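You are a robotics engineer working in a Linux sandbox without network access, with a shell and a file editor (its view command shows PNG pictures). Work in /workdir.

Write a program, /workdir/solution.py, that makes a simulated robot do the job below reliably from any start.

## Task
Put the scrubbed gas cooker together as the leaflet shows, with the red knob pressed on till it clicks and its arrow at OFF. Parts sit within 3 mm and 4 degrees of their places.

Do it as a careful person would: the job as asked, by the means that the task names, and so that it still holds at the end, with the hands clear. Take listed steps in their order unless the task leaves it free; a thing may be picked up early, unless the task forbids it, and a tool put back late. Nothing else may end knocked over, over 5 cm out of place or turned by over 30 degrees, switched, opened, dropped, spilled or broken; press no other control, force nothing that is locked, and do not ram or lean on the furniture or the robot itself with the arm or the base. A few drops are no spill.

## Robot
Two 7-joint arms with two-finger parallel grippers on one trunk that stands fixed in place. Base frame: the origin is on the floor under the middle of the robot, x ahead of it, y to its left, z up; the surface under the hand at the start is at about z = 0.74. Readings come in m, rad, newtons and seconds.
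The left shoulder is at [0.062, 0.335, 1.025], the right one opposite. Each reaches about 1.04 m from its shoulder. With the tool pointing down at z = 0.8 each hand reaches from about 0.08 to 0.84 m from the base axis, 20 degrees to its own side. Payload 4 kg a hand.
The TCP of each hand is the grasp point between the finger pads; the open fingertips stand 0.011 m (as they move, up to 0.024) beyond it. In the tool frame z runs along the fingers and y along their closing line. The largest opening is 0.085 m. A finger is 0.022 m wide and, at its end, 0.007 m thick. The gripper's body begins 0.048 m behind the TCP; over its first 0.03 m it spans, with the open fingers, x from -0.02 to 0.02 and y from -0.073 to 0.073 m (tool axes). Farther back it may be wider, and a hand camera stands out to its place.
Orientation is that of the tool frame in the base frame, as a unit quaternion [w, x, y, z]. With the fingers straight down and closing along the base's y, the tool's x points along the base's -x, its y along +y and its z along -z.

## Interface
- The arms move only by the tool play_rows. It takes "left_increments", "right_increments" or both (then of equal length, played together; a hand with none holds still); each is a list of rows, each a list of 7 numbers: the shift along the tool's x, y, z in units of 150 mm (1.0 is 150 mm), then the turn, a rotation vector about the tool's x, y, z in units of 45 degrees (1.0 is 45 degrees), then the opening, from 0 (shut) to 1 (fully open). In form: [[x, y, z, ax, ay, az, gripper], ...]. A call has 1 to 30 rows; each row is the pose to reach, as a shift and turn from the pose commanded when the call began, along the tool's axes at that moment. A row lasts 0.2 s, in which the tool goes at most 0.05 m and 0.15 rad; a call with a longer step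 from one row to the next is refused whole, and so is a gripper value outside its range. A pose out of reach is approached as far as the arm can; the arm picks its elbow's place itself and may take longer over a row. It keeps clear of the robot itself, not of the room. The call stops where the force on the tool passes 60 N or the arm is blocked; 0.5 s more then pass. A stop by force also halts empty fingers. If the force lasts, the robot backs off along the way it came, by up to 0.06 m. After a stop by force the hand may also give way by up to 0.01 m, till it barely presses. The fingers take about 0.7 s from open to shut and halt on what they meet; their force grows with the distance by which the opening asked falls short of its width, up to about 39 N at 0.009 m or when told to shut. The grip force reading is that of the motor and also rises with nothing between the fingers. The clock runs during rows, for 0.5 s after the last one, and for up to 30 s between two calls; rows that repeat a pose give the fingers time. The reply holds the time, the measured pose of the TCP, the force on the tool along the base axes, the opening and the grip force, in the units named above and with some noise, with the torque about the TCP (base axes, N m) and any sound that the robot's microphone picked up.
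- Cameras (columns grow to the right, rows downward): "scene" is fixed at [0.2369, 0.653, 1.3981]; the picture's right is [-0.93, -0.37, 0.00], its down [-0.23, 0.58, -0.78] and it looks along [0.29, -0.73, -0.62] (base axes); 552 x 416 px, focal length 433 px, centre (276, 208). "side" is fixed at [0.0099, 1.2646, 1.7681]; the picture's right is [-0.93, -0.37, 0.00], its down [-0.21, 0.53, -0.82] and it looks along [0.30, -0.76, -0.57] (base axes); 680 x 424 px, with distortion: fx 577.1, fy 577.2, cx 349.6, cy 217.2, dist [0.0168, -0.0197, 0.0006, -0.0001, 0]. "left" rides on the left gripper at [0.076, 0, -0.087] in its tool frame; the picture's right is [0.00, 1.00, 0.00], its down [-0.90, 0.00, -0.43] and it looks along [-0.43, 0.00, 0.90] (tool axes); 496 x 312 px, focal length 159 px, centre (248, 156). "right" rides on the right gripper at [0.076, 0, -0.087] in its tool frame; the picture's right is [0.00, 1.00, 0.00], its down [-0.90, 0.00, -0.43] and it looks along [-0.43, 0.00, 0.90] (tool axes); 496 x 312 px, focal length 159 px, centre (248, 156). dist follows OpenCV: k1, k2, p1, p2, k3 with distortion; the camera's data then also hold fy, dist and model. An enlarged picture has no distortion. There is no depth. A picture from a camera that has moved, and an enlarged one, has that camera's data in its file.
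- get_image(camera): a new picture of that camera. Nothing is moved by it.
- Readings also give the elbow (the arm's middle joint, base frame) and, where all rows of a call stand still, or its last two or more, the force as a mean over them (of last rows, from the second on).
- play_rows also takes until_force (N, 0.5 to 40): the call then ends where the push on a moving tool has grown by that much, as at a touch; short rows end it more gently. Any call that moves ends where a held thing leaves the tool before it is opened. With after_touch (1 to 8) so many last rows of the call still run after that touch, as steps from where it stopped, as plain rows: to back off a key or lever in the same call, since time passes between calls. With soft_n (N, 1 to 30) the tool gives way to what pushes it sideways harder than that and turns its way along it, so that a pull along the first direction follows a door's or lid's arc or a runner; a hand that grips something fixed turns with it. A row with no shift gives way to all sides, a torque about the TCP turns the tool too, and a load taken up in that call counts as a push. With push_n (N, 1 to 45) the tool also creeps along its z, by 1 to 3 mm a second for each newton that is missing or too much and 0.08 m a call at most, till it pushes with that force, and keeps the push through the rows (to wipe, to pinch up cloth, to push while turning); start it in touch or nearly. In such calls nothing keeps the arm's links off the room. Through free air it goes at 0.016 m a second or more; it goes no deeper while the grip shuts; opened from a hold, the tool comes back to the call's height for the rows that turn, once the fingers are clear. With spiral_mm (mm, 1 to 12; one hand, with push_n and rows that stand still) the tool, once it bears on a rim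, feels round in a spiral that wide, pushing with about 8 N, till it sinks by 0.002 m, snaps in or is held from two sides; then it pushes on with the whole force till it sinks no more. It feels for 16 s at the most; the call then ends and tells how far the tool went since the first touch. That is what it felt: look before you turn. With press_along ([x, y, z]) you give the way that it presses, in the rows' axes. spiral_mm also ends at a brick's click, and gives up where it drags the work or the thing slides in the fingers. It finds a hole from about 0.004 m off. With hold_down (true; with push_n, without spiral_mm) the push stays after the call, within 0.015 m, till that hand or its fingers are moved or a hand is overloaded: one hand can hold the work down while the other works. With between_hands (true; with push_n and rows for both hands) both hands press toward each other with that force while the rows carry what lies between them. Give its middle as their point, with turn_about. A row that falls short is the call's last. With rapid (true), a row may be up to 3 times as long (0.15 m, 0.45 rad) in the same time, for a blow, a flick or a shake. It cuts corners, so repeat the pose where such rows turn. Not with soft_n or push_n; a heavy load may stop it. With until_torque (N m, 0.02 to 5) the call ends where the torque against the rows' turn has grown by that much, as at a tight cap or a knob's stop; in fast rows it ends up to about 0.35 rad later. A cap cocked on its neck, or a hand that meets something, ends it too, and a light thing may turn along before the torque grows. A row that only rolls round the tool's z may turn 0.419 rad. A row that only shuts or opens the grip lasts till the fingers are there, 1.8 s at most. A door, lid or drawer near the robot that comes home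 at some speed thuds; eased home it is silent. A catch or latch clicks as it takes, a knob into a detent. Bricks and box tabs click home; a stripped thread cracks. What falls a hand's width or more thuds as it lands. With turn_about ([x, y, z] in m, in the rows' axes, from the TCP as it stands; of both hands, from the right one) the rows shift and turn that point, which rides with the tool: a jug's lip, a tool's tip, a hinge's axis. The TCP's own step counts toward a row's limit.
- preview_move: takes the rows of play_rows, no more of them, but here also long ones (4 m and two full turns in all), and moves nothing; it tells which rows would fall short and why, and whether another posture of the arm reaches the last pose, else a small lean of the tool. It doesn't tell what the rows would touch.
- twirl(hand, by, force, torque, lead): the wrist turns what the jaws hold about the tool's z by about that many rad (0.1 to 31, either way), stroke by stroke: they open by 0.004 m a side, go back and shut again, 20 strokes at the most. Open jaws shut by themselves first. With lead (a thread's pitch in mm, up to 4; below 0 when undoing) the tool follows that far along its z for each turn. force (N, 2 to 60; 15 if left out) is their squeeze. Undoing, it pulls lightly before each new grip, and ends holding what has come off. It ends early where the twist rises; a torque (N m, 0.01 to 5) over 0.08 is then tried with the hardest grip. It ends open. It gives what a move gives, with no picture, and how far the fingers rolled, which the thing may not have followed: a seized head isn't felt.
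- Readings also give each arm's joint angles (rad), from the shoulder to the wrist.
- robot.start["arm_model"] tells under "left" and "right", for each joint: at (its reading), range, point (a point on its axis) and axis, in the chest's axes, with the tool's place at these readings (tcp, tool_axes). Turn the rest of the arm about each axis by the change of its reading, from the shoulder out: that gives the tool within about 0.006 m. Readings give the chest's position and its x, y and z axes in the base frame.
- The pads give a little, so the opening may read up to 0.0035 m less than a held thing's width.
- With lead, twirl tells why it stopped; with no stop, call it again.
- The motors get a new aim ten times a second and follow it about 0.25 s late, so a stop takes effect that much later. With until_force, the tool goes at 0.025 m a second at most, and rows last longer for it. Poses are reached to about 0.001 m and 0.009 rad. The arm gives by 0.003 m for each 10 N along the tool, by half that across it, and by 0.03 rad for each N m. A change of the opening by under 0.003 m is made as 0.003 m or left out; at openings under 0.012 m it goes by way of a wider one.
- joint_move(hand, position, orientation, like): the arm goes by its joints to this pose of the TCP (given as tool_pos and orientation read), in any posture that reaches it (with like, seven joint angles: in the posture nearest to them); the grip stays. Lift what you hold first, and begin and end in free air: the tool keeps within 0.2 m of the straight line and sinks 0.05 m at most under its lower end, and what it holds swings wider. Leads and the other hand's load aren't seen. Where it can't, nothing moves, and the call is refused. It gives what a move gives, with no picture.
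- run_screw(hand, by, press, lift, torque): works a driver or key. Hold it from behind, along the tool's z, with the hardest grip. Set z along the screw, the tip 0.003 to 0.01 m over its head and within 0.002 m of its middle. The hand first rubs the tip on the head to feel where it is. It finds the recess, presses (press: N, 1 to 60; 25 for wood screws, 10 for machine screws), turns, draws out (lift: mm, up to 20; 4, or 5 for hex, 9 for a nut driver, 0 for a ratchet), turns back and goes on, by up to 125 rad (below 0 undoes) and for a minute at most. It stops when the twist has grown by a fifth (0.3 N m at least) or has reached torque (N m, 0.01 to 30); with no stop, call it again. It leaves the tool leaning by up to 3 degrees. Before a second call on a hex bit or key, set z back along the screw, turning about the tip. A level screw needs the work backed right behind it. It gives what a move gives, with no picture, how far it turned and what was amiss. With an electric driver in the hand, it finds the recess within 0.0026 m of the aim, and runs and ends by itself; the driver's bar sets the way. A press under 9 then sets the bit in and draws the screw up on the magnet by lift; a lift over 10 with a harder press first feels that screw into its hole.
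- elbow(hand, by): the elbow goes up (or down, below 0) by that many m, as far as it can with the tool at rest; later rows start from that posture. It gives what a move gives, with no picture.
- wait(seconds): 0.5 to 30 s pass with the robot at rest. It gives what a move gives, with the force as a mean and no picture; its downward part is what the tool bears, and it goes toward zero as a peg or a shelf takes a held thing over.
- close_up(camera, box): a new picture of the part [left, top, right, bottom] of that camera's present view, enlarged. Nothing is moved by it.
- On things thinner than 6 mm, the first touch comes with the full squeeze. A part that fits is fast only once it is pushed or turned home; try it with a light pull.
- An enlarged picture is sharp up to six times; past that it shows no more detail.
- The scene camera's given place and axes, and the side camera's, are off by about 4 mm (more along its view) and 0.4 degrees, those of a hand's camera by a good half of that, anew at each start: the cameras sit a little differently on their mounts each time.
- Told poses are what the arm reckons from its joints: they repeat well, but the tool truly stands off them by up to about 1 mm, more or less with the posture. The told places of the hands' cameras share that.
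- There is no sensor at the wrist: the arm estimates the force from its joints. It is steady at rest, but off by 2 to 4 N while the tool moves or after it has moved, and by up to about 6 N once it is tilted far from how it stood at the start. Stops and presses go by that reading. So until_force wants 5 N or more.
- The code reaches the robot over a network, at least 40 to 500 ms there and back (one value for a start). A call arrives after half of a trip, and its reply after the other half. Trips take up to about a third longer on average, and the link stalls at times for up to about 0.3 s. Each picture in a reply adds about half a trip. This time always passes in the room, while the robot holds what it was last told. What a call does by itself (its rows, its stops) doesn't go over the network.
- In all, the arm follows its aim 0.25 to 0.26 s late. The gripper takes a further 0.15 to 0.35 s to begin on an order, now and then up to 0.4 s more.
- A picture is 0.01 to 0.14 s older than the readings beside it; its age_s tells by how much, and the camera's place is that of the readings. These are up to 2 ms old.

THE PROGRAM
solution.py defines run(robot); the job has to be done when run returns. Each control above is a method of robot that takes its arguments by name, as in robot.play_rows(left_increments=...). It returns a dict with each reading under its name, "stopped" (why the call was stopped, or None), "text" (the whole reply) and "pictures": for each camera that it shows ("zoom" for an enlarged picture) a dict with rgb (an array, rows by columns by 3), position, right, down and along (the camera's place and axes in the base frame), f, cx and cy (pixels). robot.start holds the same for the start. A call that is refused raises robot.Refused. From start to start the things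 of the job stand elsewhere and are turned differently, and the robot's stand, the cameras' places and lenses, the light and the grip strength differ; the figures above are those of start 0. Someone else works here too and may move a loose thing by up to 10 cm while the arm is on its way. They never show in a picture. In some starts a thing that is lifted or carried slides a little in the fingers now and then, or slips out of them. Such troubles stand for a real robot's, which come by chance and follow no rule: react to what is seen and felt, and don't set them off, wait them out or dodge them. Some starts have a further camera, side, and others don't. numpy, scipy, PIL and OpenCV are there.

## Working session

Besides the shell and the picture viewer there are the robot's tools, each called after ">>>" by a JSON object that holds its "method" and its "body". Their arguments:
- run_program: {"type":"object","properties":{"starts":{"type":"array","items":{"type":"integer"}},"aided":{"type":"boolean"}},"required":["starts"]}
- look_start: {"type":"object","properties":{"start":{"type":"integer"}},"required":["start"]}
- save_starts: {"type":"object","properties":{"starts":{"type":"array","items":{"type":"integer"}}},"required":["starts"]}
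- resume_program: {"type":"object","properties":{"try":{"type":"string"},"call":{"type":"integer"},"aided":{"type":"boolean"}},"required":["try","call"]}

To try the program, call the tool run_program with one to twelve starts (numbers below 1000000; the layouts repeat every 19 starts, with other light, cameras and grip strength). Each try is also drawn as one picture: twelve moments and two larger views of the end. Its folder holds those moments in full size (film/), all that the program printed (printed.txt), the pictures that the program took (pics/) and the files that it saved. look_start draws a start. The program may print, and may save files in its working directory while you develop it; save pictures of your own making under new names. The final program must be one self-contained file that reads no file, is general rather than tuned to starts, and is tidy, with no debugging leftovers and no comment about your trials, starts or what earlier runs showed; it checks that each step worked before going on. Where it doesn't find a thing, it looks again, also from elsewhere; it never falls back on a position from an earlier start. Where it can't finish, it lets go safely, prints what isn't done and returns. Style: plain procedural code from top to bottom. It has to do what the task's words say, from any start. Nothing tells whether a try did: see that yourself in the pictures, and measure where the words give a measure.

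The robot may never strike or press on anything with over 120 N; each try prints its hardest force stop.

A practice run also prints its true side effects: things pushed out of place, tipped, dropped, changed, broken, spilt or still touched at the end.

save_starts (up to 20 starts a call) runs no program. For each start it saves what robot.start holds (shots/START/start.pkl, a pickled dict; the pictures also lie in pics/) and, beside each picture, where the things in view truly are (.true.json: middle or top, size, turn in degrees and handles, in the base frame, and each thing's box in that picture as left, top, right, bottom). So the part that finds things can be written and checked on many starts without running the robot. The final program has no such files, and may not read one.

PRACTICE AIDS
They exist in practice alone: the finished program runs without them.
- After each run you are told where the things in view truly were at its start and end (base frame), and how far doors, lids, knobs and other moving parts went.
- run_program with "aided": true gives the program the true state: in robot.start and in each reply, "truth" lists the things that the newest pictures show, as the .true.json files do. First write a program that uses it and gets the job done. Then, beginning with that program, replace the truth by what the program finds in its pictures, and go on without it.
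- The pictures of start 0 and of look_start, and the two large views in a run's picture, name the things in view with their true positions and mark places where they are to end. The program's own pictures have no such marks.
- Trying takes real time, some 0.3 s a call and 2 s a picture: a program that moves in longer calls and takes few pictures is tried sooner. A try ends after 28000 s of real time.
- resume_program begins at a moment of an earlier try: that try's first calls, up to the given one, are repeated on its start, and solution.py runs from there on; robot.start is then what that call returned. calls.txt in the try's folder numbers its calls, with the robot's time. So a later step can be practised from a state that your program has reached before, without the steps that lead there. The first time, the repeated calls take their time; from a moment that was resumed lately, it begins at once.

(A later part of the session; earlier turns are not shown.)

View /workdir/dev/final_knobs.png

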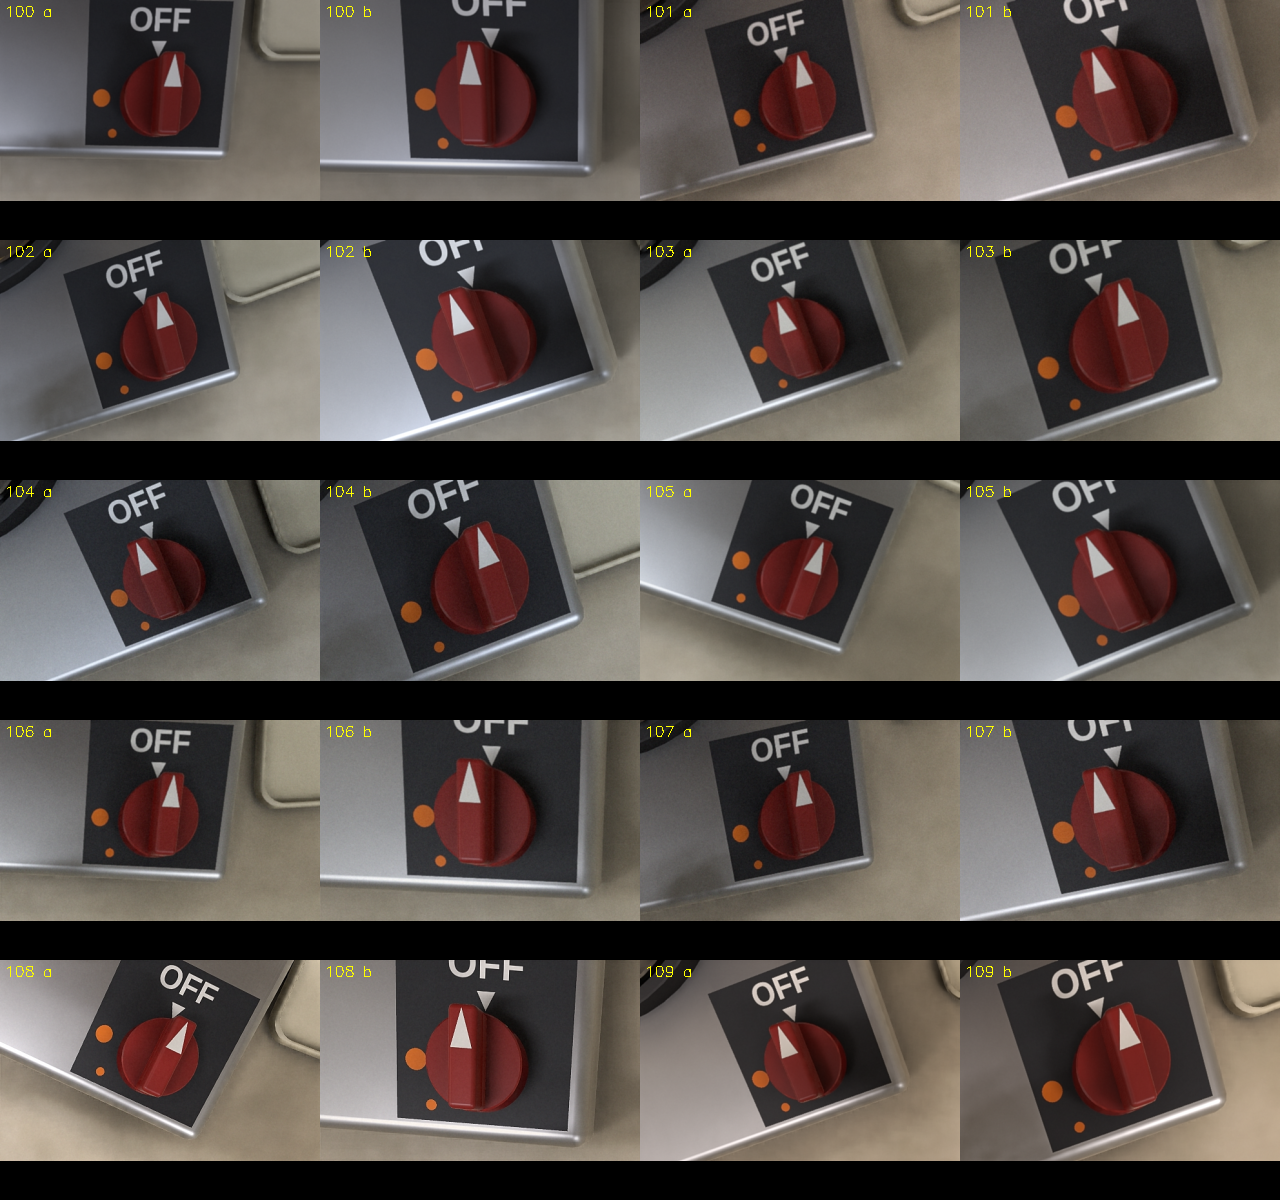

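View /workdir/dev/final_109.png

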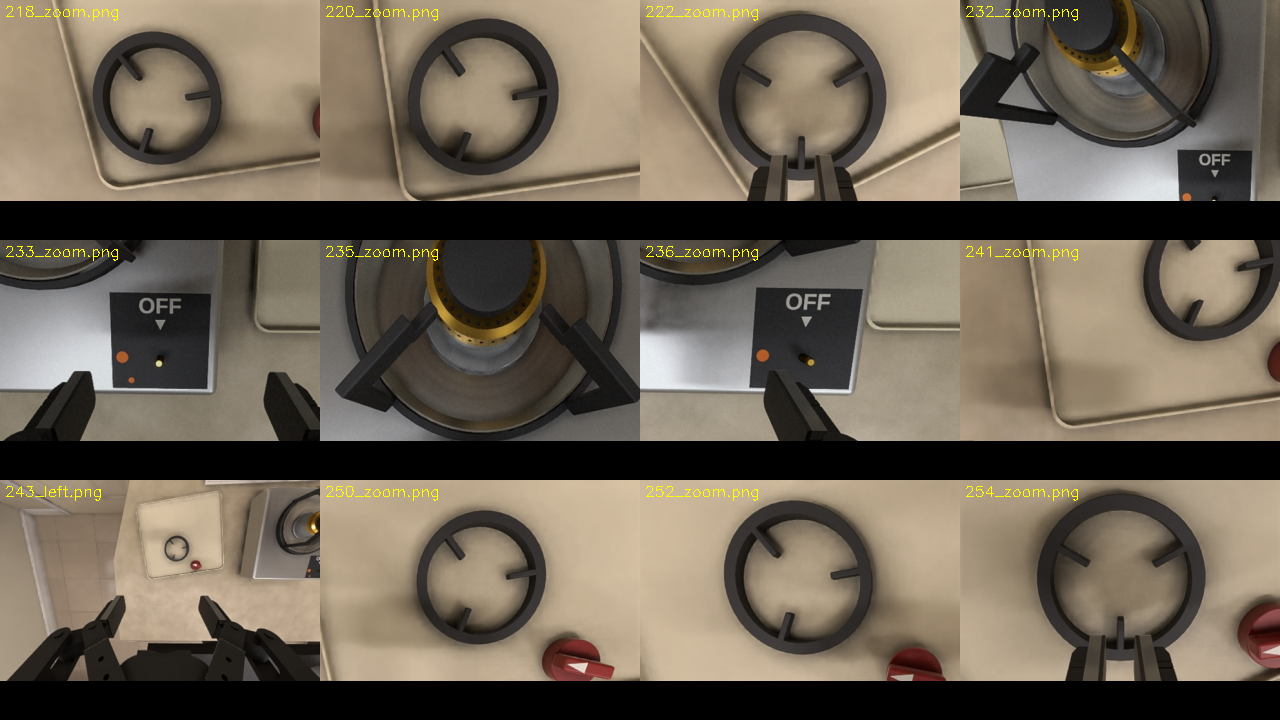

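```bash
cd /workdir; python3 -m py_compile solution.py && echo compiles; grep -n -i "trial\|earlier\|debug\|todo\|practice\|aided" solution.py; echo ---; grep -n "wait(\|sleep" solution.py; echo ---; grep -n -B8 -A6 "wait(" solution.py; echo ---; sed -n 1,30p solution.py; grep -n "^import\|^from\|^class" solution.py; rm -rf __pycache__
```

```text
compiles
---
1362:    state["reading"] = state["robot"].wait(seconds=1.5)
---
1354-        travel(hand, shifted(home, room * UP), margin=room)
1355-    move(hand, shifted(tool_pose(hand), (home[2, 3] - 3 - tool_pose(hand)[2, 3]) * UP), 3, until_force=TOUCH)
1356-    things[load["name"]] = tool_pose(hand) @ load["pose"]
1357-    let_go(hand)
1358-
1359-
1360-def clear_hands():
1361-    """Set down whatever is still held, note where anything fell, and lift both hands off the work."""
1362:    state["reading"] = state["robot"].wait(seconds=1.5)
1363-    for hand in sorted(HANDS, key=lambda hand: bool(state[hand]["load"])):
1364-        load = state[hand]["load"]
1365-        if state[hand]["twisted"]:
1366-            unfold(hand)
1367-        if load and width_of(hand) > 1.5:
1368-            use(hand)
---
"""Assemble the small gas cooker in the order of its leaflet.

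Every part is found by fitting its known shape to the edges in the hand cameras' pictures. It is gripped,
measured again in the fingers beside its seat, lowered by feel, let go and looked at once more.
Lengths are in mm and angles in degrees. Poses are 4 x 4 matrices, in the base frame unless said otherwise.
"""
from functools import cache

import cv2
import numpy as np
from scipy.spatial.transform import Rotation

HANDS = ("left", "right")
SIDE = {"left": 1, "right": -1}
UP = np.array([0.0, 0.0, 1.0])
TABLE_HEIGHT = 740.0
BODY_HEIGHT = 72.0
FULL_OPENING = 85.0

state = {}      # the robot, its newest readings and what is known of each hand and its camera
things = {}     # name -> last measured pose of everything that is not in a hand


# ---------------------------------------------------------------- geometry

def spin(axis, angle):
    return Rotation.from_euler(axis, angle, degrees=True).as_matrix()


def frame(rotation=np.eye(3), position=(0, 0, 0)):
7:from functools import cache
9:import cv2
10:import numpy as np
11:from scipy.spatial.transform import Rotation
```

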